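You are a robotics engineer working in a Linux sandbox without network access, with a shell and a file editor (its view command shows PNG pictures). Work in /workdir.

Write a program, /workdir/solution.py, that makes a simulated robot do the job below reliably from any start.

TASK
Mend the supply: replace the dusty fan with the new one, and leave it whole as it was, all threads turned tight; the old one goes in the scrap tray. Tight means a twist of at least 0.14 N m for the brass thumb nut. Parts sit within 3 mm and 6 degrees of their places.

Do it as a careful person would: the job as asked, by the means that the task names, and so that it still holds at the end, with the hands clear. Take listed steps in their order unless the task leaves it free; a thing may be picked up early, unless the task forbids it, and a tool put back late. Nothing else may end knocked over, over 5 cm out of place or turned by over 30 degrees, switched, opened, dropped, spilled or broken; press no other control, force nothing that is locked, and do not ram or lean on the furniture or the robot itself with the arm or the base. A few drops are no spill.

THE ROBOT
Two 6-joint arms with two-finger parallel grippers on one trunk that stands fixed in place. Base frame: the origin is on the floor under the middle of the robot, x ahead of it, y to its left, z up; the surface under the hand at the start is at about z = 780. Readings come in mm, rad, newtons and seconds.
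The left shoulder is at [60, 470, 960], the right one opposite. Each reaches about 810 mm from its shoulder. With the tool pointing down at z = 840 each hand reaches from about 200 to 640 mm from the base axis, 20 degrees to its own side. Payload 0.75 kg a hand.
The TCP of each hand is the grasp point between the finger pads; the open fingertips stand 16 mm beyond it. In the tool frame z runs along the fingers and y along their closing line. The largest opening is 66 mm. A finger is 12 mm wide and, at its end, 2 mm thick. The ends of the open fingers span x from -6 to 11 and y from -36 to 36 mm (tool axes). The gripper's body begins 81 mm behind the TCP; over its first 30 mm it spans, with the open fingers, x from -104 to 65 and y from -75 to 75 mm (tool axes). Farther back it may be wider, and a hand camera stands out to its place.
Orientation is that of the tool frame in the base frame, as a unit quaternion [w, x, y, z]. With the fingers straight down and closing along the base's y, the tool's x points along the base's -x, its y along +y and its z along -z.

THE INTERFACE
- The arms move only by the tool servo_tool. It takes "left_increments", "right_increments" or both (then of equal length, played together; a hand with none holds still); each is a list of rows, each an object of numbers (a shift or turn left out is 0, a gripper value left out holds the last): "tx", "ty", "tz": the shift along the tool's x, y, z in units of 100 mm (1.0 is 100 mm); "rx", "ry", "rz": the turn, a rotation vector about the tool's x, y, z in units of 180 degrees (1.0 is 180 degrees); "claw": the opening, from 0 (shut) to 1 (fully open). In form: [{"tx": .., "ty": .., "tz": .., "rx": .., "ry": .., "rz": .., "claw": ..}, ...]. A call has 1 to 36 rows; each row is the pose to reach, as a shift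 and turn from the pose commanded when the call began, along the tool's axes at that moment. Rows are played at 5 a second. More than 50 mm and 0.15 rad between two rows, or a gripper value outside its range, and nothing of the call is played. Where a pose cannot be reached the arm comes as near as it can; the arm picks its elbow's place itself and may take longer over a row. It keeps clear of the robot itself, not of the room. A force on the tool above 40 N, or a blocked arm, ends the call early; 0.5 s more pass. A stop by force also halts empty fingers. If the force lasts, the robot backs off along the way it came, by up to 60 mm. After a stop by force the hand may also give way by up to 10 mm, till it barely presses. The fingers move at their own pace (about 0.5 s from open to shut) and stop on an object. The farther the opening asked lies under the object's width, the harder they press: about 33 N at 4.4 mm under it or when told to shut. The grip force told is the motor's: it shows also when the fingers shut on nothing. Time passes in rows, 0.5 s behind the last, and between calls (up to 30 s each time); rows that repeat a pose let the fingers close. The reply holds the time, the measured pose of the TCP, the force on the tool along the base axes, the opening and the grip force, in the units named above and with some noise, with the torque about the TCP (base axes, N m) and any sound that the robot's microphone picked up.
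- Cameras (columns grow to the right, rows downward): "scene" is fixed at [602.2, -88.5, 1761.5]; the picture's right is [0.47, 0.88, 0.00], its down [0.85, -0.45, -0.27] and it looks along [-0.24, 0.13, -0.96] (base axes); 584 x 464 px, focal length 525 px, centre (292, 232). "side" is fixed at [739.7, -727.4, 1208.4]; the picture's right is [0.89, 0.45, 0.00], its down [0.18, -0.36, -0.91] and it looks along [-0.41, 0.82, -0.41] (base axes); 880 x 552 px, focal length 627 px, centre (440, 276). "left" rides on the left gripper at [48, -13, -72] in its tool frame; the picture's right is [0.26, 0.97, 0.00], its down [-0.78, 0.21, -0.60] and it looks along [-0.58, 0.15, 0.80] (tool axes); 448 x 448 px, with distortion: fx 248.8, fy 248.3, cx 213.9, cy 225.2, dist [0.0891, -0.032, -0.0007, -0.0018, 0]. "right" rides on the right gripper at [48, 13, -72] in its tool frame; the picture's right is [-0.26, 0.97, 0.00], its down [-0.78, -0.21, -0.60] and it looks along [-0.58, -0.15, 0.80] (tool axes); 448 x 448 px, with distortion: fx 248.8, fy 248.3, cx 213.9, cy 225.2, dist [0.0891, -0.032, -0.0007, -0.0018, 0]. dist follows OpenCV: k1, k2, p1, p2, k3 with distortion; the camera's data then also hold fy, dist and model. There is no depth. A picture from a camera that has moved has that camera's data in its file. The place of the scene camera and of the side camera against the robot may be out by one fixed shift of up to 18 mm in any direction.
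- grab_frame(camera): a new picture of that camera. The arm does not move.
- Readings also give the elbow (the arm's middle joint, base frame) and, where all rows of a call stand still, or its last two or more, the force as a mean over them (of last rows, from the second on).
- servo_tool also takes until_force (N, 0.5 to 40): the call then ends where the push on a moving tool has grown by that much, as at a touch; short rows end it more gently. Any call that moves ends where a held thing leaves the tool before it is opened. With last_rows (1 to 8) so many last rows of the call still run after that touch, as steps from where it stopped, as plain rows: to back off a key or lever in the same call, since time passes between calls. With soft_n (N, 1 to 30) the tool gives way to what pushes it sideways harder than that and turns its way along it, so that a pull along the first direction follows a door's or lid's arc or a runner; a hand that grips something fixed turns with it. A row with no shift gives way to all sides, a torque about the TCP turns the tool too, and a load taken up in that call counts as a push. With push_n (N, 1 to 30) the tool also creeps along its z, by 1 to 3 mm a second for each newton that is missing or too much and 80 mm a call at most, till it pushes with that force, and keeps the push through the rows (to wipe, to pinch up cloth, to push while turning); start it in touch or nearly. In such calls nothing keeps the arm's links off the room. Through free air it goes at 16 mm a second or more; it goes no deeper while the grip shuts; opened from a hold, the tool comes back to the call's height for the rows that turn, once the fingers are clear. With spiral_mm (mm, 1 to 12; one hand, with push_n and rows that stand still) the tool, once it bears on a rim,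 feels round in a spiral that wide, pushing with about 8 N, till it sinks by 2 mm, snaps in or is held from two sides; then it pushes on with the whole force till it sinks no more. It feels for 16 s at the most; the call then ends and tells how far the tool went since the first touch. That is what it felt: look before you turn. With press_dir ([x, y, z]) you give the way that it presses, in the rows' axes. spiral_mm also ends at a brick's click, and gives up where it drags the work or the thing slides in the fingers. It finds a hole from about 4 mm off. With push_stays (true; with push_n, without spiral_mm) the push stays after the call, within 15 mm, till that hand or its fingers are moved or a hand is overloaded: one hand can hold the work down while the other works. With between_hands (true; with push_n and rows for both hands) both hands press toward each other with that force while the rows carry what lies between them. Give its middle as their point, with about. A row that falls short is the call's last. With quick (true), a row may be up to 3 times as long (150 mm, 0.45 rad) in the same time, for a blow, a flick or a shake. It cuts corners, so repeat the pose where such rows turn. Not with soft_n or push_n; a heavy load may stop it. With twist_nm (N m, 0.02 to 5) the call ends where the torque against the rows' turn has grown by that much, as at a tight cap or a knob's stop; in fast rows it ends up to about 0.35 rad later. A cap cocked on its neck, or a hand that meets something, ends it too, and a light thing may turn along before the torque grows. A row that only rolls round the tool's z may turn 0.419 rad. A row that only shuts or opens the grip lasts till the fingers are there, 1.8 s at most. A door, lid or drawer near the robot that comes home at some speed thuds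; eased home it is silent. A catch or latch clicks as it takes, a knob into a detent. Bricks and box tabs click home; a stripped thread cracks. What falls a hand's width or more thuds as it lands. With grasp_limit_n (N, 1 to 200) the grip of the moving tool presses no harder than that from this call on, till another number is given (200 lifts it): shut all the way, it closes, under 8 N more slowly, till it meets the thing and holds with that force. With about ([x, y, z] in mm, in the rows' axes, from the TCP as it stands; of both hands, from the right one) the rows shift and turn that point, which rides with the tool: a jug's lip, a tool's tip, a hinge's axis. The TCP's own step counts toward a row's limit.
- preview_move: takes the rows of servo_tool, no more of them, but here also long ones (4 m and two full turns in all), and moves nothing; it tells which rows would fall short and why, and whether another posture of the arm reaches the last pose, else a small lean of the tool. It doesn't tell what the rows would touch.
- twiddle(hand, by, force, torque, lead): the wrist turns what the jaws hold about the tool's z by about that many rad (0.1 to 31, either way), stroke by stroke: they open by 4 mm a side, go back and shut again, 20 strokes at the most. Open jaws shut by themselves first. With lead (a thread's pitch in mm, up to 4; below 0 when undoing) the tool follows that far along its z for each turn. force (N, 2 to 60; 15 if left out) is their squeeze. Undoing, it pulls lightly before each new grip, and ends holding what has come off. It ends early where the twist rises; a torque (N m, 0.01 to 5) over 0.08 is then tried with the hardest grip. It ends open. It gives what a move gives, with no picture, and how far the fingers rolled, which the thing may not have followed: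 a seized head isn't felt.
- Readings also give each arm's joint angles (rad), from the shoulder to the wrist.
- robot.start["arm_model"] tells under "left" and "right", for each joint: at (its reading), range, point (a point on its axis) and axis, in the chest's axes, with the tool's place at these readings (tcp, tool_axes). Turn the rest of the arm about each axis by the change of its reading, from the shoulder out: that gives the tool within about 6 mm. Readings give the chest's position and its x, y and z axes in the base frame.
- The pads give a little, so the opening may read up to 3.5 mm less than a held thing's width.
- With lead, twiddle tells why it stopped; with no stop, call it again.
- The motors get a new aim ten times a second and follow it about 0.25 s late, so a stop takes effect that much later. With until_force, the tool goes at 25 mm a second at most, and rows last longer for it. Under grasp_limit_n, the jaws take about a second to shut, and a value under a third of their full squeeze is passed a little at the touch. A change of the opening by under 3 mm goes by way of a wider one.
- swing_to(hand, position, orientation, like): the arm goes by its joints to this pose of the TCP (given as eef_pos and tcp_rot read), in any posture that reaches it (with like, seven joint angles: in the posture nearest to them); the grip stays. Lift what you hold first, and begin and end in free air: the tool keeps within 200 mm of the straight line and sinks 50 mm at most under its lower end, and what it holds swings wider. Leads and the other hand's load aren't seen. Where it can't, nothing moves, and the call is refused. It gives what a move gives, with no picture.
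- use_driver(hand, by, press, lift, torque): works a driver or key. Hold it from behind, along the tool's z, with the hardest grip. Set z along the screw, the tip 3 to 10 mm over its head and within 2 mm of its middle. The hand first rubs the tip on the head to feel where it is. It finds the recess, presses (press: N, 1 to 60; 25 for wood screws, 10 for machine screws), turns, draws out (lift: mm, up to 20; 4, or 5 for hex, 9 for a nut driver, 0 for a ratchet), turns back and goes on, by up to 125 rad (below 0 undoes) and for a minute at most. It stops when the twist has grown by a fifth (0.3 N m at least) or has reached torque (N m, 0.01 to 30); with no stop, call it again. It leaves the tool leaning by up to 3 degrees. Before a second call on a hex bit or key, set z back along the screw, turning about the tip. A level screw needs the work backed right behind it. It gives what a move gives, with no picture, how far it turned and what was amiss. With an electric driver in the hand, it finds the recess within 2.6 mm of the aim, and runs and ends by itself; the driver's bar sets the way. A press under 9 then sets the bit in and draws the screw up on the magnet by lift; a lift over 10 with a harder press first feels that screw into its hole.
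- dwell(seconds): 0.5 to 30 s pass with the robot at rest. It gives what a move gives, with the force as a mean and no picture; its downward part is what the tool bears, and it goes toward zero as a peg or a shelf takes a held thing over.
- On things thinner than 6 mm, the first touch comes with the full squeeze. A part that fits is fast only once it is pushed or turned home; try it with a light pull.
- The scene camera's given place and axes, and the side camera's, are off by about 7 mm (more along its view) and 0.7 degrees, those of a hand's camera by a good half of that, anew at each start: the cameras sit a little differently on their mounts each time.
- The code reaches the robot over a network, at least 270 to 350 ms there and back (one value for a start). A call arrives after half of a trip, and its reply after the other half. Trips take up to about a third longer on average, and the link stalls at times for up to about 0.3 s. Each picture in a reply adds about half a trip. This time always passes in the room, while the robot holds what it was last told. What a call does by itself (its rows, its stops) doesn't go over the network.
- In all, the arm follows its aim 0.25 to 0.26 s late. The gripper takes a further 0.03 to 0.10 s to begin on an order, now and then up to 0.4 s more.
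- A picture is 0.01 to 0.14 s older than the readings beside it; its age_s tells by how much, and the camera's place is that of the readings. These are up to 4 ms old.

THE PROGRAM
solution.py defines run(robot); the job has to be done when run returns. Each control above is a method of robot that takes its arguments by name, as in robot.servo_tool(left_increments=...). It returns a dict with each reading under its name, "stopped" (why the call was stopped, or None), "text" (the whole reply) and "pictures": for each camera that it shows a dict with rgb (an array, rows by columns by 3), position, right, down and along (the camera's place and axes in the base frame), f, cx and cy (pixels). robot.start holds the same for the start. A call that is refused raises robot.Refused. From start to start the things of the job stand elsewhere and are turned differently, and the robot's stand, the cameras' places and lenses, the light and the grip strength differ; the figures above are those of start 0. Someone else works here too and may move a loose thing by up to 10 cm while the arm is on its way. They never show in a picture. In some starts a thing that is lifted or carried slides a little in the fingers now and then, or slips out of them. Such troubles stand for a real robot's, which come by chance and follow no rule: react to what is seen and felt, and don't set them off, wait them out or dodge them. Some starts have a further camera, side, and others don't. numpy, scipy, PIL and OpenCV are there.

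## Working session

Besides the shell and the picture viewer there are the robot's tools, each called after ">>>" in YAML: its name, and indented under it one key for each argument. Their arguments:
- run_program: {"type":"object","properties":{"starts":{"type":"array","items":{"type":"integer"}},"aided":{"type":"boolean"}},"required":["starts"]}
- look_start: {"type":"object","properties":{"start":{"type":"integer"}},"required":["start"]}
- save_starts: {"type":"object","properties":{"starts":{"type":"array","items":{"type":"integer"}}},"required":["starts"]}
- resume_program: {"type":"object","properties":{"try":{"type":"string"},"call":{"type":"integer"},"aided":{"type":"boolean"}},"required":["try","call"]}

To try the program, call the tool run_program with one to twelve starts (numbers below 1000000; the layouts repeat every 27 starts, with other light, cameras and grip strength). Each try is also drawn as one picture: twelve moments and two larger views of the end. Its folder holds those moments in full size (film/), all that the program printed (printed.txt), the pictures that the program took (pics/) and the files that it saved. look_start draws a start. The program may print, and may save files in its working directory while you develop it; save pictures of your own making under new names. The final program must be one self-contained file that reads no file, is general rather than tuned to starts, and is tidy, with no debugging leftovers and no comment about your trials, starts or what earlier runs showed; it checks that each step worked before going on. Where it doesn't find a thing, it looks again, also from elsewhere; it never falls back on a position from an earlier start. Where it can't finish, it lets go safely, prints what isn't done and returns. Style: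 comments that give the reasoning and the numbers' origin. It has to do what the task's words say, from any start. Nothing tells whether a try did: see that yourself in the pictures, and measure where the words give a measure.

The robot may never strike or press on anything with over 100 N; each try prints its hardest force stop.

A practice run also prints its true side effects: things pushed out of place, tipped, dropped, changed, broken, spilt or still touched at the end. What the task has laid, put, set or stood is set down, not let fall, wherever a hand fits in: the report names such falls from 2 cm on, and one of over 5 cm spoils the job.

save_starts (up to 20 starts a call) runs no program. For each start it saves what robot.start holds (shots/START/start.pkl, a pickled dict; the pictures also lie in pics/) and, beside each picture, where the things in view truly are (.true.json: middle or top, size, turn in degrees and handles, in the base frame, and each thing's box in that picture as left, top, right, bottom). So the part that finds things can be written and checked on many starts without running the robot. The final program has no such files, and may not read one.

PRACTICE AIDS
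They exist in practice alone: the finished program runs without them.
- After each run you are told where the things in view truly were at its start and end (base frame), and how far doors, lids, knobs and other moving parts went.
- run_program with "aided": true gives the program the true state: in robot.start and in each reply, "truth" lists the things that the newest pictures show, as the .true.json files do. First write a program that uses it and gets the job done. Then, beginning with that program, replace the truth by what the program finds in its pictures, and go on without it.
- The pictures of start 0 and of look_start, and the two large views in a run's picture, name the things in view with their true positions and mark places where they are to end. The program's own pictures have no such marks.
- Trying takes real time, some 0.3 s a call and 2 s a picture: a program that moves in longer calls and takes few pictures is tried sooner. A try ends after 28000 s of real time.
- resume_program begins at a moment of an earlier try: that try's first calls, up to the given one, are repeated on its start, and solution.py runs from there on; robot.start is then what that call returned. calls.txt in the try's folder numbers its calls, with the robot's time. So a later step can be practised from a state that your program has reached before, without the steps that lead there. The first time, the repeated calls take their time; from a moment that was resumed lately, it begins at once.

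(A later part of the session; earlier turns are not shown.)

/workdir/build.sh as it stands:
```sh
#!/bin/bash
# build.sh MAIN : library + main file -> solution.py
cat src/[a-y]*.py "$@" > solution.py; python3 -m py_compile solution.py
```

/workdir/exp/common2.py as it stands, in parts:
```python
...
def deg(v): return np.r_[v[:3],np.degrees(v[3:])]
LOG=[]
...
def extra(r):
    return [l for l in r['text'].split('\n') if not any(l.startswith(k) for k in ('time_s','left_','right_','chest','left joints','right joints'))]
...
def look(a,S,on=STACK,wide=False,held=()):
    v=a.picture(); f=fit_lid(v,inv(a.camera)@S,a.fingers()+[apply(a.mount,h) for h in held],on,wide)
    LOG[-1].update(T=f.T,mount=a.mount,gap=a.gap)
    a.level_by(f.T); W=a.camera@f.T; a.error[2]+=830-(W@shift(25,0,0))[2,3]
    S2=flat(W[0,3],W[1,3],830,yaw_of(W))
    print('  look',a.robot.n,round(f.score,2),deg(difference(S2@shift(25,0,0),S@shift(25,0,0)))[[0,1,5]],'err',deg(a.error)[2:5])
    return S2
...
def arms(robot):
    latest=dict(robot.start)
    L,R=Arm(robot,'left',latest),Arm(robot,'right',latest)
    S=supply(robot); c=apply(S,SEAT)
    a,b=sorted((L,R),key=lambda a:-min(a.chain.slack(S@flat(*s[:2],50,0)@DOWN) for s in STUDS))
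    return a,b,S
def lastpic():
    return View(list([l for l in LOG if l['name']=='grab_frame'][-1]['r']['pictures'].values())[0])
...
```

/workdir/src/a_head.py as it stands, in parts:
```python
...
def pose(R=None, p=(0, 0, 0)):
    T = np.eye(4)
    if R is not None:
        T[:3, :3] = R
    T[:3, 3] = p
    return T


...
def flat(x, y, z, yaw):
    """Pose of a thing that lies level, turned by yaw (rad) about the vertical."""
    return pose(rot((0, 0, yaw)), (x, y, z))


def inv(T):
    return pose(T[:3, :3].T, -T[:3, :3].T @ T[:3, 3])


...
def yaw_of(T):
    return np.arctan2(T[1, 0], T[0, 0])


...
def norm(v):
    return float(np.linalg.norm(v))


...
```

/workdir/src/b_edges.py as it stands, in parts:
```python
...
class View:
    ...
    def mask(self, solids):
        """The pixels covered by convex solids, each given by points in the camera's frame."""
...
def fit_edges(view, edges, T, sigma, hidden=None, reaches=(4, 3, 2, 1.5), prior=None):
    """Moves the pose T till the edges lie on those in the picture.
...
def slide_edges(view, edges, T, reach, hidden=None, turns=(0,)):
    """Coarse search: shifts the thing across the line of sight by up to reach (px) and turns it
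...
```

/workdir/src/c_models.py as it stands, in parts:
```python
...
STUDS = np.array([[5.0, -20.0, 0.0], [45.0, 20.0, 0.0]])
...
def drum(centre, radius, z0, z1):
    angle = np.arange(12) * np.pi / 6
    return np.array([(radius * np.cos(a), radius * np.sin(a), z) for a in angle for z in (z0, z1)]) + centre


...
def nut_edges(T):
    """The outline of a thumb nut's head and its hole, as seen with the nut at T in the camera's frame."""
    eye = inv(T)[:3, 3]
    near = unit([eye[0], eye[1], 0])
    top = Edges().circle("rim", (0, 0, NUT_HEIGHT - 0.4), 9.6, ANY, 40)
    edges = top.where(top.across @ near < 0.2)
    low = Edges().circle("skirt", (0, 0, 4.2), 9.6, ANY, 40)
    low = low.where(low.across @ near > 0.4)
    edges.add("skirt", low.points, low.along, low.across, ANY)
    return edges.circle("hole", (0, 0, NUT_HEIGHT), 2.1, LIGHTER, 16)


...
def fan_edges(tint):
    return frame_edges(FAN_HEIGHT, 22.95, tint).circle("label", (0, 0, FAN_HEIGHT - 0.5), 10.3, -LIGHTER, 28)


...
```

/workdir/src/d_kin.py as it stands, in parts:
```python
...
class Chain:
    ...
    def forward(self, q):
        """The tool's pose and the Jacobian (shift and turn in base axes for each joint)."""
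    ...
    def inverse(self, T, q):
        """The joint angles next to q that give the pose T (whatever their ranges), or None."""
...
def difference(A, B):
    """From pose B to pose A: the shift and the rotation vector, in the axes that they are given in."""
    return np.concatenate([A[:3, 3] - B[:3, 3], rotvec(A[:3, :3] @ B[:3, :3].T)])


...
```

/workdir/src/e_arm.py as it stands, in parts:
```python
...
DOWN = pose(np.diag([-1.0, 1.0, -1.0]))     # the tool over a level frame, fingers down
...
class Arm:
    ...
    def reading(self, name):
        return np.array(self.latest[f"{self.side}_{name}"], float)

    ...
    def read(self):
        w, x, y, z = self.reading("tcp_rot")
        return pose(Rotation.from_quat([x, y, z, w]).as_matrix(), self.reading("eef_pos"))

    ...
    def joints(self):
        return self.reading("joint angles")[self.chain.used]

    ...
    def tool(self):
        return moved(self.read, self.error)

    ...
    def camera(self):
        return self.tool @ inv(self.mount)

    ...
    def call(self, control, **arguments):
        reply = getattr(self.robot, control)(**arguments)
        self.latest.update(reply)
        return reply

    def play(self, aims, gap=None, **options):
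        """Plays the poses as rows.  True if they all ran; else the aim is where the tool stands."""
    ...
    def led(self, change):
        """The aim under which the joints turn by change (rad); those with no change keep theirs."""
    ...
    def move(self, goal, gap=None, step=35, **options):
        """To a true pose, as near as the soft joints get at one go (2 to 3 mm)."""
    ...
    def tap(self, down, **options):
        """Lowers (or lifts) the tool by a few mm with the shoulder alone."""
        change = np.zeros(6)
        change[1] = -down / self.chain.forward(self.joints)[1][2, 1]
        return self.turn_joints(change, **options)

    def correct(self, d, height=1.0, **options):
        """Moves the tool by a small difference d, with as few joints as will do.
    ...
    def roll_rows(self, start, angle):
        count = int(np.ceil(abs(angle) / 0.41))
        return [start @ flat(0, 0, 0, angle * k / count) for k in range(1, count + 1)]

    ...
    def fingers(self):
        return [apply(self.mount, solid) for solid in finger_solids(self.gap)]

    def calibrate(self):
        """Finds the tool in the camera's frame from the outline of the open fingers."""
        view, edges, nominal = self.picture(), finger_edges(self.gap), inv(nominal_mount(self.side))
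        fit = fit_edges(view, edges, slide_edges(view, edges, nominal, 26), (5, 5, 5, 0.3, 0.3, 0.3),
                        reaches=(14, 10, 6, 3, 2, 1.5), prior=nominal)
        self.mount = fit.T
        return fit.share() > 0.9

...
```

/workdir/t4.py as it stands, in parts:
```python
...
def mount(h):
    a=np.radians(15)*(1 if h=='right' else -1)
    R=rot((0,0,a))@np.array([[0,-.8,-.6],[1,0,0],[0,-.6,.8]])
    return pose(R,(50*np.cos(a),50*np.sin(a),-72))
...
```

View /workdir/v/m.png

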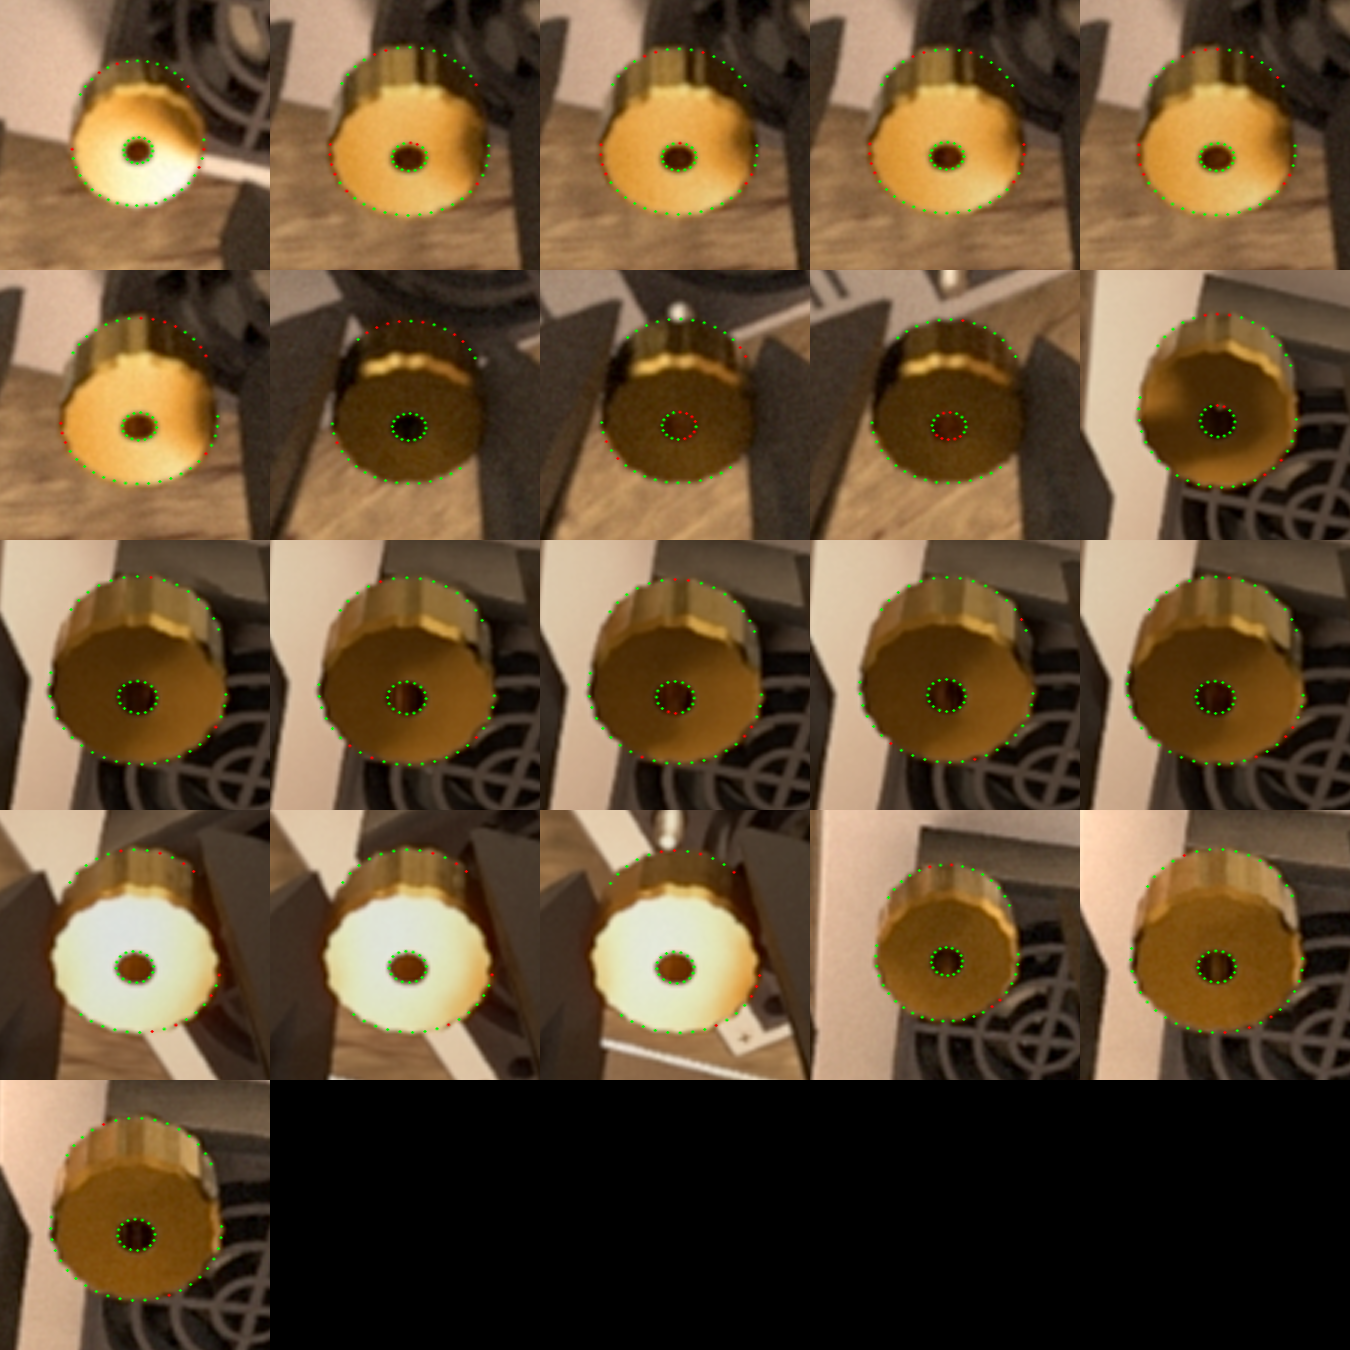

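```bash
cd /workdir && sed -i 's/NUT_HEIGHT - 0.4), 9.6, ANY/NUT_HEIGHT - 0.4), 9.7, ANY/; s/(0, 0, 4.2), 9.6, ANY/(0, 0, 4.0), 9.7, ANY/; s/NUT_HEIGHT), 2.1, LIGHTER, 16/NUT_HEIGHT), 2.1, ANY, 16/; s/FAN_HEIGHT - 0.5), 10.3/FAN_HEIGHT - 0.5), 10.5/' src/c_models.py && cat > exp/e8.py <<'EOF'
def sync(a,T):
    x,y,z,w=Rotation.from_matrix(T[:3,:3]).as_quat()
    a.call('swing_to',hand=a.side,position=T[:3,3].tolist(),orientation=[w,x,y,z]); a.aim=T
def off(a): return ((a.chain.inverse(a.aim,a.joints)-a.joints)*1000).round(0)
def main(robot):
    a,b,S=arms(robot); sg=1 if a.side=='left' else -1
    sync(b,flat(300,-380*sg,1020,0)@DOWN)
    T=a.read.copy(); T[:3,:3]=DOWN[:3,:3]; T[2,3]=1020; sync(a,T); print(a.calibrate())
    st={'S':S}
    def at(x,y,z,yaw): return st['S']@flat(x,y,z,np.radians(yaw))@DOWN
    def lk(**k): st['S']=look(a,st['S'],**k)
    def servo(x,y,z,yaw,side=0.9,h=1.5,n=5,**k):
        for it in range(n+1):
            d=difference(at(x,y,z,yaw),a.tool); print('     d',it,deg(d),off(a))
            if (norm(d[:2])<side and abs(d[2])<h) or it==n: return
            a.correct(d,h*.7); lk(**k)
    def rel(): 
        P=inv(st['S'])@a.tool@DOWN; return P[:3,3],np.degrees(yaw_of(P))
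    def tr(*names):
        r=[l for l in LOG if l['name']=='grab_frame'][-1]['r']
        return [(t['name'][-5:],t.get('centre'),t['yaw'],t.get('tilt')) for t in r['truth'] if any(n in t['name'] for n in names)]
    held=[drum((0,0,0),11,0,22)]
    def inhand():
        v=lastpic(); T=a.mount@pose(DOWN[:3,:3],(0,0,17)); E=nut_edges(T); hid=v.mask(a.fingers())
        f=fit_edges(v,E,slide_edges(v,E,T,10,hid),(4,1,4,.5,20,.01),hid,reaches=(3,2,1.5),prior=T)
        return f.T
    def nutrel(tag):
        N=inhand(); P=inv(st['S'])@a.camera@N; H=inv(a.mount)@N
        print(tag,a.robot.n,'nut-stud',P[:3,3]-STUDS[0],'tcp-stud',rel()[0]-STUDS[0],'inhand',H[:3,3],'tilt',np.degrees(H[0,2]).round(1),'Fz',a.reading('contact_force')[2],tr('nut')[0]); return H
    a.move(at(10,0,105,90)); lk(wide=True)
    c=STUDS[0]
    a.move(at(c[0],c[1],75,90),gap=32)
    q6=2.8*a.roll_sign; G=at(c[0],c[1],66,90)@flat(0,0,0,(q6-a.joints[5])*a.roll_sign)
    a.move(G); yaw=np.degrees(yaw_of(inv(st['S'])@G@DOWN)); lk()
    for k in range(7):
        servo(c[0],c[1],46.5+0.6*k,yaw,side=1.3,h=2)
        A=a.resting; rows=a.roll_rows(A,-5.6)
        if k==0:
            for r in [A]+[A@flat(0,0,0,-x) for x in (.05,.1,.15,.2,.3,.4,.5,.6)]:
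                a.play([r]*3,gap=0); print('LOOSEN',off(a)[5],a.joints[5],a.reading('ft_torque'),extra(a.latest))
            rows=rows[1:]; A=rows[0]
        a.play([A,A]+rows+rows[-1:],gap=0 if k in(0,6) else 17)
        if k==6: break
        E=a.aim; rows=a.roll_rows(E,(q6-a.joints[5])*a.roll_sign)
        a.play([E,E]+rows+rows[-1:],gap=32); lk()
    lk(held=held); H=nutrel('GRIP'); p,y0=rel(); zn=H[2,3]
    U=a.tool.copy(); U[2,3]+=9; a.move(U,step=3); lk(held=held); nutrel('lifted')
    ex=flat(0,0,0,np.radians(y0))[:2,:2]
    for o in ((0,0),(1.5,0),(0,1.5),(-1.5,0),(2.5,0),(0,-2.5),(0,0)):
        xy=c[:2]+ex@o
        servo(xy[0],xy[1],37.5+zn,y0,side=0.6,h=1.5,held=held); nutrel(f'HOVER {o}')
        a.tap(-(rel()[0][2]-zn-31),learn=False) if False else a.tap(rel()[0][2]-zn-31,learn=False); lk(held=held); nutrel('   tap1')
        if rel()[0][2]-zn>32:
            a.tap(3,learn=False); lk(held=held); nutrel('   tap2')
        if rel()[0][2]-zn>32:
            aims=a.led(np.zeros(6)); aims[1]=a.joints[1]+a.lead[1,1]+0.004; A=a.chain.forward(aims)[0]
            a.play([A]+[A@flat(0,0,0,x) for x in (.3,.6,.9,1.2,.9,.6,.3,0)]+[a.resting]); lk(held=held); nutrel('   rolled')
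        if o!=(0,0) or k==6:
            a.tap(-(38-(rel()[0][2]-zn))); lk(held=held); nutrel('   up')
        k=0
    # screw down
    for k in range(9):
        aims=a.led(np.zeros(6)); aims[1]=a.joints[1]+a.lead[1,1]; A=a.chain.forward(aims)[0]
        q0=a.joints[5]; rows=a.roll_rows(A,(q6-q0)*a.roll_sign)
        ok=a.play([A,A]+rows+rows[-1:],gap=17,twist_nm=0.1); print('SCREW',k,ok,round(a.joints[5]-q0,2),a.reading('ft_torque'),a.latest['stopped'],extra(a.latest))
        lk(held=held); nutrel('   turned')
        E=a.resting; rows=a.roll_rows(E,(-q6-a.joints[5])*a.roll_sign)
        a.play([E,E]+rows+rows[-1:],gap=32); lk(); print(tr('nut','supply'))
        servo(c[0],c[1],max(46.5,50-0.6*k),rel()[1],side=1.3,h=2)
        if not ok and k>3: break
    aims=a.led(np.zeros(6)); aims[1]=a.joints[1]+a.lead[1,1]; A=a.chain.forward(aims)[0]
    a.play([A]*4,gap=0)
    for x in np.arange(1,26)*0.04:
        a.play([A@flat(0,0,0,x)]*3); m=a.reading('ft_torque'); t=''
        if round(x/0.04)%3==0: robot.grab_frame(camera=a.side); t=tr('nut','supply')
        print('TIGHT',round(x,2),off(a)[5],a.joints[5],m,a.gap,extra(a.latest),t)
    a.play([a.aim]*3,gap=32); robot.grab_frame(camera=a.side); print(tr('nut','supply'))
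EOF
./build.sh exp/common2.py exp/e8.py
```

```text
(no output)
```

>>> run_program:
  starts: [0,2,8,6]
  aided: true

```text
start 0: the program ran to its end; ended at 451 s after 285 calls; force stops 0; side effects: none; picture: runs/010_start0/film.png
truly, at the start (base frame, mm): power supply middle [368.0, -54.0, 822.0], turned -134.0 degrees; new fan middle [567.0, 233.0, 790.0], turned -159.0 degrees; fan guard middle [351.0, -72.0, 853.0], turned -134.0 degrees; brass thumb nut middle [350.0, -43.0, 864.0], turned -134.0 degrees; brass thumb nut middle [351.0, -100.0, 864.0], turned -134.0 degrees; dusty fan middle [351.0, -72.0, 840.0], turned -134.0 degrees; scrap top [492.0, -252.0, 784.0], turned -71.0 degrees; scrap tray middle [492.0, -252.0, 794.0], turned -71.0 degrees
truly, at the end (base frame, mm): power supply middle [350.0, -51.0, 822.0], turned -127.0 degrees; new fan middle [567.0, 233.0, 790.0], turned -159.0 degrees; fan guard middle [335.0, -71.0, 853.0], turned -127.0 degrees; brass thumb nut middle [331.0, -43.0, 864.0], turned -93.0 degrees; brass thumb nut middle [339.0, -99.0, 864.0], turned -127.0 degrees; dusty fan middle [335.0, -71.0, 840.0], turned -127.0 degrees; scrap top [492.0, -252.0, 784.0], turned -71.0 degrees; scrap tray middle [492.0, -252.0, 794.0], turned -71.0 degrees
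.09  0.11] [-4.  5. -4.  4.  4. -4.]
TIGHT 0.04 7.0 -2.765 [ 0.05 -0.13  0.01] 0.0 [] 
TIGHT 0.08 5.0 -2.723 [ 0.21 -0.17  0.02] 0.0 [] 
TIGHT 0.12 13.0 -2.691 [-0.27  0.07  0.06] 0.0 [] [('upply', [350.0, -51.0, 822.0], -127.0, 0), ('b nut', [331.0, -43.0, 864.0], -93.0, 0), ('b nut', [339.0, -99.0, 864.0], -127.0, 0)]
TIGHT 0.16 6.0 -2.644 [ 0.22 -0.18  0.  ] 0.0 [] 
TIGHT 0.2 11.0 -2.609 [-0.27  0.04  0.05] 0.0 [] 
TIGHT 0.24 9.0 -2.567 [-0.16 -0.03  0.03] 0.0 [] [('upply', [350.0, -51.0, 822.0], -127.0, 0), ('b nut', [331.0, -43.0, 864.0], -93.0, 0), ('b nut', [339.0, -99.0, 864.0], -127.0, 0)]
TIGHT 0.28 7.0 -2.525 [-0.03 -0.11  0.05] 0.0 [] 
TIGHT 0.32 11.0 -2.489 [-0.12 -0.02  0.04] 0.0 [] 
TIGHT 0.36 10.0 -2.447 [-0.16  0.01  0.09] 0.0 [] [('upply', [350.0, -51.0, 822.0], -127.0, 0), ('b nut', [331.0, -43.0, 864.0], -93.0, 0), ('b nut', [339.0, -99.0, 864.0], -127.0, 0)]
TIGHT 0.4 10.0 -2.407 [ 0.15 -0.23  0.05] 0.0 [] 
TIGHT 0.44 10.0 -2.367 [ 0.17 -0.21  0.  ] 0.0 [] 
TIGHT 0.48 6.0 -2.323 [ 0.2  -0.21  0.04] 0.0 [] [('upply', [350.0, -51.0, 822.0], -127.0, 0), ('b nut', [331.0, -43.0, 864.0], -93.0, 0), ('b nut', [339.0, -99.0, 864.0], -127.0, 0)]
TIGHT 0.52 9.0 -2.286 [ 0.12 -0.21  0.01] 0.0 [] 
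TIGHT 0.56 11.0 -2.248 [-0.09 -0.08  0.05] 0.0 [] 
TIGHT 0.6 13.0 -2.21 [-0.11 -0.06  0.05] 0.0 [] [('upply', [350.0, -51.0, 822.0], -127.0, 0), ('b nut', [331.0, -43.0, 864.0], -93.0, 0), ('b nut', [339.0, -99.0, 864.0], -127.0, 0)]
TIGHT 0.64 12.0 -2.169 [ 0.07 -0.21  0.07] 0.0 [] 
TIGHT 0.68 9.0 -2.126 [-0.01 -0.06  0.07] 0.0 [] 
TIGHT 0.72 14.0 -2.091 [-0.11 -0.04  0.07] 0.0 [] [('upply', [350.0, -51.0, 822.0], -127.0, 0), ('b nut', [331.0, -43.0, 864.0], -93.0, 0), ('b nut', [339.0, -99.0, 864.0], -127.0, 0)]
TIGHT 0.76 10.0 -2.047 [ 0.04 -0.16  0.06] 0.0 [] 
TIGHT 0.8 14.0 -2.011 [ 0.   -0.08  0.05] 0.0 [] 
TIGHT 0.84 12.0 -1.969 [-0.11 -0.04  0.03] 0.0 [] [('upply', [350.0, -51.0, 822.0], -127.0, 0), ('b nut', [331.0, -43.0, 864.0], -93.0, 0), ('b nut', [339.0, -99.0, 864.0], -127.0, 0)]
TIGHT 0.88 6.0 -1.923 [ 0.  -0.1  0. ] 0.0 [] 
TIGHT 0.92 13.0 -1.89 [ 0.1  -0.15  0.06] 0.0 [] 
TIGHT 0.96 11.0 -1.848 [ 0.08 -0.12  0.04] 0.0 [] [('upply', [350.0, -51.0, 822.0], -127.0, 0), ('b nut', [331.0, -43.0, 864.0], -93.0, 0), ('b nut', [339.0, -99.0, 864.0], -127.0, 0)]
TIGHT 1.0 11.0 -1.808 [ 0.19 -0.14  0.02] 0.0 [] 
[('upply', [350.0, -51.0, 822.0], -127.0, 0), ('b nut', [331.0, -43.0, 864.0], -93.0, 0), ('b nut', [339.0, -99.0, 864.0], -127.0, 0)]

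start 2: the program ran to its end; ended at 427 s after 255 calls; force stops 0; side effects: none; picture: runs/010_start2/film.png
truly, at the start (base frame, mm): power supply middle [441.0, 145.0, 822.0], turned -108.0 degrees; new fan middle [601.0, 99.0, 790.0], turned 79.0 degrees; fan guard middle [433.0, 121.0, 853.0], turned -108.0 degrees; brass thumb nut middle [420.0, 146.0, 864.0], turned -108.0 degrees; brass thumb nut middle [446.0, 96.0, 864.0], turned -108.0 degrees; dusty fan middle [433.0, 121.0, 840.0], turned -108.0 degrees; scrap top [513.0, -25.0, 784.0], turned -89.0 degrees; scrap tray middle [513.0, -25.0, 794.0], turned -89.0 degrees
truly, at the end (base frame, mm): power supply middle [437.0, 147.0, 822.0], turned -106.0 degrees; new fan middle [601.0, 99.0, 790.0], turned 79.0 degrees; fan guard middle [430.0, 123.0, 853.0], turned -106.0 degrees; brass thumb nut middle [404.0, 175.0, 837.0], turned 66.0 degrees; brass thumb nut middle [444.0, 98.0, 864.0], turned -106.0 degrees; dusty fan middle [430.0, 123.0, 840.0], turned -106.0 degrees; scrap top [513.0, -25.0, 784.0], turned -89.0 degrees; scrap tray middle [513.0, -25.0, 794.0], turned -89.0 degrees
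0.45  0.09  0.11] [  5. -19. -10.  -1.   4.   7.]
TIGHT 0.04 -12.0 2.758 [-0.03  0.14  0.11] 3.4 [] 
TIGHT 0.08 -10.0 2.716 [-0.08 -0.27  0.02] 3.4 [] 
TIGHT 0.12 -10.0 2.676 [ 0.02 -0.2   0.05] 3.4 [] [('upply', [437.0, 147.0, 822.0], -106.0, 0), ('b nut', [404.0, 175.0, 837.0], 66.0, 180), ('b nut', [444.0, 98.0, 864.0], -106.0, 0)]
TIGHT 0.16 -13.0 2.639 [-0.01 -0.3   0.08] 2.9 [] 
TIGHT 0.2 -8.0 2.594 [-0.07 -0.29  0.04] 3.1 [] 
TIGHT 0.24 -6.0 2.552 [ 0.15 -0.08  0.06] 3.1 [] [('upply', [437.0, 147.0, 822.0], -106.0, 0), ('b nut', [404.0, 175.0, 837.0], 66.0, 180), ('b nut', [444.0, 98.0, 864.0], -106.0, 0)]
TIGHT 0.28 -9.0 2.515 [-0.03 -0.32  0.02] 3.1 [] 
TIGHT 0.32 -7.0 2.473 [-0.03 -0.31  0.  ] 3.1 [] 
TIGHT 0.36 -3.0 2.429 [ 0.09 -0.19  0.04] 3.1 [] [('upply', [437.0, 147.0, 822.0], -106.0, 0), ('b nut', [404.0, 175.0, 837.0], 66.0, 180), ('b nut', [444.0, 98.0, 864.0], -106.0, 0)]
TIGHT 0.4 -7.0 2.393 [-0.02 -0.27  0.04] 3.1 [] 
TIGHT 0.44 -5.0 2.351 [ 0.13 -0.06  0.04] 3.1 [] 
TIGHT 0.48 -3.0 2.309 [ 0.08 -0.18 -0.02] 2.9 [] [('upply', [437.0, 147.0, 822.0], -106.0, 0), ('b nut', [404.0, 175.0, 837.0], 66.0, 180), ('b nut', [444.0, 98.0, 864.0], -106.0, 0)]
TIGHT 0.52 -5.0 2.271 [ 0.08 -0.03 -0.02] 3.4 [] 
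TIGHT 0.56 -6.0 2.232 [ 0.08 -0.13  0.04] 3.4 [] 
TIGHT 0.6 -8.0 2.194 [ 0.03 -0.17  0.02] 3.4 [] [('upply', [437.0, 147.0, 822.0], -106.0, 0), ('b nut', [404.0, 175.0, 837.0], 66.0, 180), ('b nut', [444.0, 98.0, 864.0], -106.0, 0)]
TIGHT 0.64 -6.0 2.152 [0.24 0.07 0.  ] 3.4 [] 
TIGHT 0.68 -9.0 2.115 [ 0.04 -0.22  0.05] 3.4 [] 
TIGHT 0.72 -7.0 2.073 [ 0.11 -0.17  0.  ] 3.1 [] [('upply', [437.0, 147.0, 822.0], -106.0, 0), ('b nut', [404.0, 175.0, 837.0], 66.0, 180), ('b nut', [444.0, 98.0, 864.0], -106.0, 0)]
TIGHT 0.76 -6.0 2.032 [ 0.2  -0.07  0.  ] 3.1 [] 
TIGHT 0.8 -5.0 1.991 [-0.04 -0.33  0.03] 3.1 [] 
TIGHT 0.84 -9.0 1.955 [0.22 0.   0.  ] 3.1 [] [('upply', [437.0, 147.0, 822.0], -106.0, 0), ('b nut', [404.0, 175.0, 837.0], 66.0, 180), ('b nut', [444.0, 98.0, 864.0], -106.0, 0)]
TIGHT 0.88 -7.0 1.913 [-0.04 -0.29  0.04] 3.1 [] 
TIGHT 0.92 -3.0 1.869 [-0.05 -0.32  0.05] 3.1 [] 
TIGHT 0.96 -5.0 1.831 [ 0.04 -0.2   0.  ] 3.1 [] [('upply', [437.0, 147.0, 822.0], -106.0, 0), ('b nut', [404.0, 175.0, 837.0], 66.0, 180), ('b nut', [444.0, 98.0, 864.0], -106.0, 0)]
TIGHT 1.0 -3.0 1.789 [-0.03 -0.27  0.03] 3.1 [] 
[('upply', [437.0, 147.0, 822.0], -106.0, 0), ('b nut', [404.0, 175.0, 837.0], 66.0, 180), ('b nut', [444.0, 98.0, 864.0], -106.0, 0)]

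start 8: the program ran to its end; ended at 390 s after 259 calls; force stops 0; side effects: none; picture: runs/010_start8/film.png
truly, at the start (base frame, mm): power supply middle [476.0, -70.0, 822.0], turned -112.0 degrees; new fan middle [541.0, 159.0, 790.0], turned -41.0 degrees; fan guard middle [467.0, -93.0, 853.0], turned -112.0 degrees; brass thumb nut middle [456.0, -67.0, 864.0], turned -112.0 degrees; brass thumb nut middle [478.0, -119.0, 864.0], turned -112.0 degrees; dusty fan middle [467.0, -93.0, 840.0], turned -112.0 degrees; scrap top [504.0, -255.0, 784.0], turned -73.0 degrees; scrap tray middle [504.0, -255.0, 794.0], turned -73.0 degrees
truly, at the end (base frame, mm): power supply middle [439.0, -42.0, 822.0], turned -80.0 degrees; new fan middle [541.0, 159.0, 790.0], turned -41.0 degrees; fan guard middle [443.0, -66.0, 853.0], turned -80.0 degrees; brass thumb nut middle [420.0, -50.0, 864.0], turned -79.0 degrees; brass thumb nut middle [467.0, -83.0, 864.0], turned -80.0 degrees; dusty fan middle [443.0, -66.0, 840.0], turned -80.0 degrees; scrap top [504.0, -255.0, 784.0], turned -73.0 degrees; scrap tray middle [504.0, -255.0, 794.0], turned -73.0 degrees
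  d 5 [ 1.26  1.62  1.03 -0.19 -0.82 -1.09] [ 1. -7.  1.  2. -1.  4.]
TIGHT 0.04 8.0 -2.847 [-0.05  0.11  0.01] 0.0 [] 
TIGHT 0.08 9.0 -2.808 [-0.02  0.03 -0.02] 0.0 [] 
TIGHT 0.12 7.0 -2.766 [-0.14  0.14  0.02] 0.0 [] [('upply', [439.0, -42.0, 822.0], -80.0, 0), ('b nut', [420.0, -50.0, 864.0], -68.0, 0), ('b nut', [467.0, -83.0, 864.0], -80.0, 0)]
TIGHT 0.16 9.0 -2.728 [0.   0.03 0.  ] 0.0 [] 
TIGHT 0.2 9.0 -2.688 [-0.09  0.14  0.02] 0.0 [] 
TIGHT 0.24 5.0 -2.644 [-0.11  0.07 -0.02] 0.0 [] [('upply', [439.0, -42.0, 822.0], -80.0, 0), ('b nut', [420.0, -50.0, 864.0], -68.0, 0), ('b nut', [467.0, -83.0, 864.0], -80.0, 0)]
TIGHT 0.28 9.0 -2.608 [ 0.14 -0.09  0.01] 0.0 [] 
TIGHT 0.32 7.0 -2.566 [ 0.11 -0.1  -0.02] 0.0 [] 
TIGHT 0.36 10.0 -2.529 [ 0.14 -0.1   0.  ] 0.0 [] [('upply', [439.0, -42.0, 822.0], -80.0, 0), ('b nut', [420.0, -50.0, 864.0], -68.0, 0), ('b nut', [467.0, -83.0, 864.0], -80.0, 0)]
TIGHT 0.4 6.0 -2.485 [ 0.05 -0.02  0.02] 0.0 [] 
TIGHT 0.44 8.0 -2.447 [ 0.13 -0.09 -0.01] 0.0 [] 
TIGHT 0.48 6.0 -2.405 [ 0.05 -0.02 -0.04] 0.0 [] [('upply', [439.0, -42.0, 822.0], -80.0, 0), ('b nut', [420.0, -50.0, 864.0], -68.0, 0), ('b nut', [467.0, -83.0, 864.0], -80.0, 0)]
TIGHT 0.52 9.0 -2.368 [ 0.12 -0.12  0.  ] 0.0 [] 
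TIGHT 0.56 6.0 -2.325 [ 0.07 -0.02  0.05] 0.0 [] 
TIGHT 0.6 11.0 -2.29 [ 0.12 -0.1   0.  ] 0.0 [] [('upply', [439.0, -42.0, 822.0], -80.0, 0), ('b nut', [420.0, -50.0, 864.0], -68.0, 0), ('b nut', [467.0, -83.0, 864.0], -80.0, 0)]
TIGHT 0.64 7.0 -2.246 [0.07 0.02 0.02] 0.0 [] 
TIGHT 0.68 11.0 -2.21 [ 0.11 -0.1   0.01] 0.0 [] 
TIGHT 0.72 12.0 -2.171 [ 0.13 -0.13  0.01] 0.0 [] [('upply', [439.0, -42.0, 822.0], -80.0, 0), ('b nut', [420.0, -50.0, 864.0], -68.0, 0), ('b nut', [467.0, -83.0, 864.0], -80.0, 0)]
TIGHT 0.76 7.0 -2.126 [ 0.04 -0.03  0.04] 0.0 [] 
TIGHT 0.8 12.0 -2.091 [ 0.09 -0.09  0.01] 0.0 [] 
TIGHT 0.84 10.0 -2.049 [ 0.14 -0.14  0.01] 0.0 [] [('upply', [439.0, -42.0, 822.0], -80.0, 0), ('b nut', [420.0, -50.0, 864.0], -68.0, 0), ('b nut', [467.0, -83.0, 864.0], -80.0, 0)]
TIGHT 0.88 10.0 -2.009 [ 0.17 -0.15  0.02] 0.0 [] 
TIGHT 0.92 6.0 -1.965 [0.02 0.03 0.01] 0.0 [] 
TIGHT 0.96 11.0 -1.93 [ 0.22 -0.16 -0.01] 0.0 [] [('upply', [439.0, -42.0, 822.0], -80.0, 0), ('b nut', [420.0, -50.0, 864.0], -68.0, 0), ('b nut', [467.0, -83.0, 864.0], -80.0, 0)]
TIGHT 1.0 8.0 -1.887 [ 0.17 -0.13 -0.01] 0.0 [] 
[('upply', [439.0, -42.0, 822.0], -80.0, 0), ('b nut', [420.0, -50.0, 864.0], -79.0, 0), ('b nut', [467.0, -83.0, 864.0], -80.0, 0)]

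start 6: the program ran to its end; ended at 411 s after 244 calls; force stops 0; side effects: none; picture: runs/010_start6/film.png
truly, at the start (base frame, mm): power supply middle [383.0, 95.0, 822.0], turned -71.0 degrees; new fan middle [511.0, 208.0, 790.0], turned -1.0 degrees; fan guard middle [391.0, 71.0, 853.0], turned -71.0 degrees; brass thumb nut middle [366.0, 83.0, 864.0], turned -71.0 degrees; brass thumb nut middle [417.0, 59.0, 864.0], turned -71.0 degrees; dusty fan middle [391.0, 71.0, 840.0], turned -71.0 degrees; scrap top [541.0, -140.0, 784.0], turned 26.0 degrees; scrap tray middle [541.0, -140.0, 794.0], turned 26.0 degrees
truly, at the end (base frame, mm): power supply middle [382.0, 95.0, 822.0], turned -71.0 degrees; new fan middle [511.0, 208.0, 790.0], turned -1.0 degrees; fan guard middle [391.0, 71.0, 853.0], turned -71.0 degrees; brass thumb nut middle [327.0, 59.0, 787.0], turned -86.0 degrees; brass thumb nut middle [416.0, 59.0, 864.0], turned -71.0 degrees; dusty fan middle [391.0, 71.0, 840.0], turned -71.0 degrees; scrap top [541.0, -140.0, 784.0], turned 26.0 degrees; scrap tray middle [541.0, -140.0, 794.0], turned 26.0 degrees
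]
  look 208 4.13 [-0.14  0.22  0.09] err [ 1.3  -3.03  0.62]
     d 1 [-0.07  0.09 -1.   -0.21  0.21  0.08] [  0. -16.  -6.  -0.   1.   2.]
TIGHT 0.04 -12.0 2.765 [0.06 0.14 0.05] 3.1 [] 
TIGHT 0.08 -6.0 2.719 [-0.06  0.03  0.01] 3.1 [] 
TIGHT 0.12 -6.0 2.679 [0.13 0.19 0.09] 3.1 [] [('upply', [382.0, 95.0, 822.0], -71.0, 0), ('b nut', [327.0, 59.0, 787.0], -86.0, 0), ('b nut', [416.0, 59.0, 864.0], -71.0, 0)]
TIGHT 0.16 -4.0 2.637 [-0.12 -0.11 -0.02] 3.4 [] 
TIGHT 0.2 -4.0 2.597 [0.1  0.09 0.09] 3.4 [] 
TIGHT 0.24 -4.0 2.557 [0.12 0.11 0.05] 3.4 [] [('upply', [382.0, 95.0, 822.0], -71.0, 0), ('b nut', [327.0, 59.0, 787.0], -86.0, 0), ('b nut', [416.0, 59.0, 864.0], -71.0, 0)]
TIGHT 0.28 -6.0 2.519 [0.11 0.15 0.05] 3.4 [] 
TIGHT 0.32 -9.0 2.482 [0.19 0.19 0.04] 3.1 [] 
TIGHT 0.36 -12.0 2.445 [0.05 0.12 0.12] 3.1 [] [('upply', [382.0, 95.0, 822.0], -71.0, 0), ('b nut', [327.0, 59.0, 787.0], -86.0, 0), ('b nut', [416.0, 59.0, 864.0], -71.0, 0)]
TIGHT 0.4 -5.0 2.398 [-0.02 -0.09  0.05] 3.1 [] 
TIGHT 0.44 -10.0 2.363 [0.25 0.21 0.06] 3.1 [] 
TIGHT 0.48 -12.0 2.325 [-0.3  -0.21  0.03] 3.1 [] [('upply', [382.0, 95.0, 822.0], -71.0, 0), ('b nut', [327.0, 59.0, 787.0], -86.0, 0), ('b nut', [416.0, 59.0, 864.0], -71.0, 0)]
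TIGHT 0.52 -12.0 2.285 [0.06 0.1  0.03] 3.1 [] 
TIGHT 0.56 -6.0 2.239 [0.25 0.22 0.05] 3.1 [] 
TIGHT 0.6 -4.0 2.197 [-0.27 -0.21  0.03] 3.1 [] [('upply', [382.0, 95.0, 822.0], -71.0, 0), ('b nut', [327.0, 59.0, 787.0], -86.0, 0), ('b nut', [416.0, 59.0, 864.0], -71.0, 0)]
TIGHT 0.64 -4.0 2.157 [0.22 0.28 0.09] 3.1 [] 
TIGHT 0.68 -6.0 2.119 [0.2  0.19 0.07] 3.4 [] 
TIGHT 0.72 -6.0 2.079 [0.21 0.22 0.08] 3.4 [] [('upply', [382.0, 95.0, 822.0], -71.0, 0), ('b nut', [327.0, 59.0, 787.0], -86.0, 0), ('b nut', [416.0, 59.0, 864.0], -71.0, 0)]
TIGHT 0.76 -9.0 2.042 [-0.35 -0.21  0.03] 3.4 [] 
TIGHT 0.8 -7.0 2.0 [0.19 0.14 0.09] 3.4 [] 
TIGHT 0.84 -10.0 1.963 [-0.29 -0.14  0.09] 3.4 [] [('upply', [382.0, 95.0, 822.0], -71.0, 0), ('b nut', [327.0, 59.0, 787.0], -86.0, 0), ('b nut', [416.0, 59.0, 864.0], -71.0, 0)]
TIGHT 0.88 -14.0 1.927 [0.24 0.26 0.08] 3.1 [] 
TIGHT 0.92 -10.0 1.883 [0.22 0.21 0.09] 3.1 [] 
TIGHT 0.96 -7.0 1.84 [0.12 0.13 0.1 ] 3.1 [] [('upply', [382.0, 95.0, 822.0], -71.0, 0), ('b nut', [327.0, 59.0, 787.0], -86.0, 0), ('b nut', [416.0, 59.0, 864.0], -71.0, 0)]
TIGHT 1.0 -10.0 1.803 [0.04 0.08 0.09] 3.1 [] 
[('upply', [382.0, 95.0, 822.0], -71.0, 0), ('b nut', [327.0, 59.0, 787.0], -86.0, 0), ('b nut', [416.0, 59.0, 864.0], -71.0, 0)]
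```

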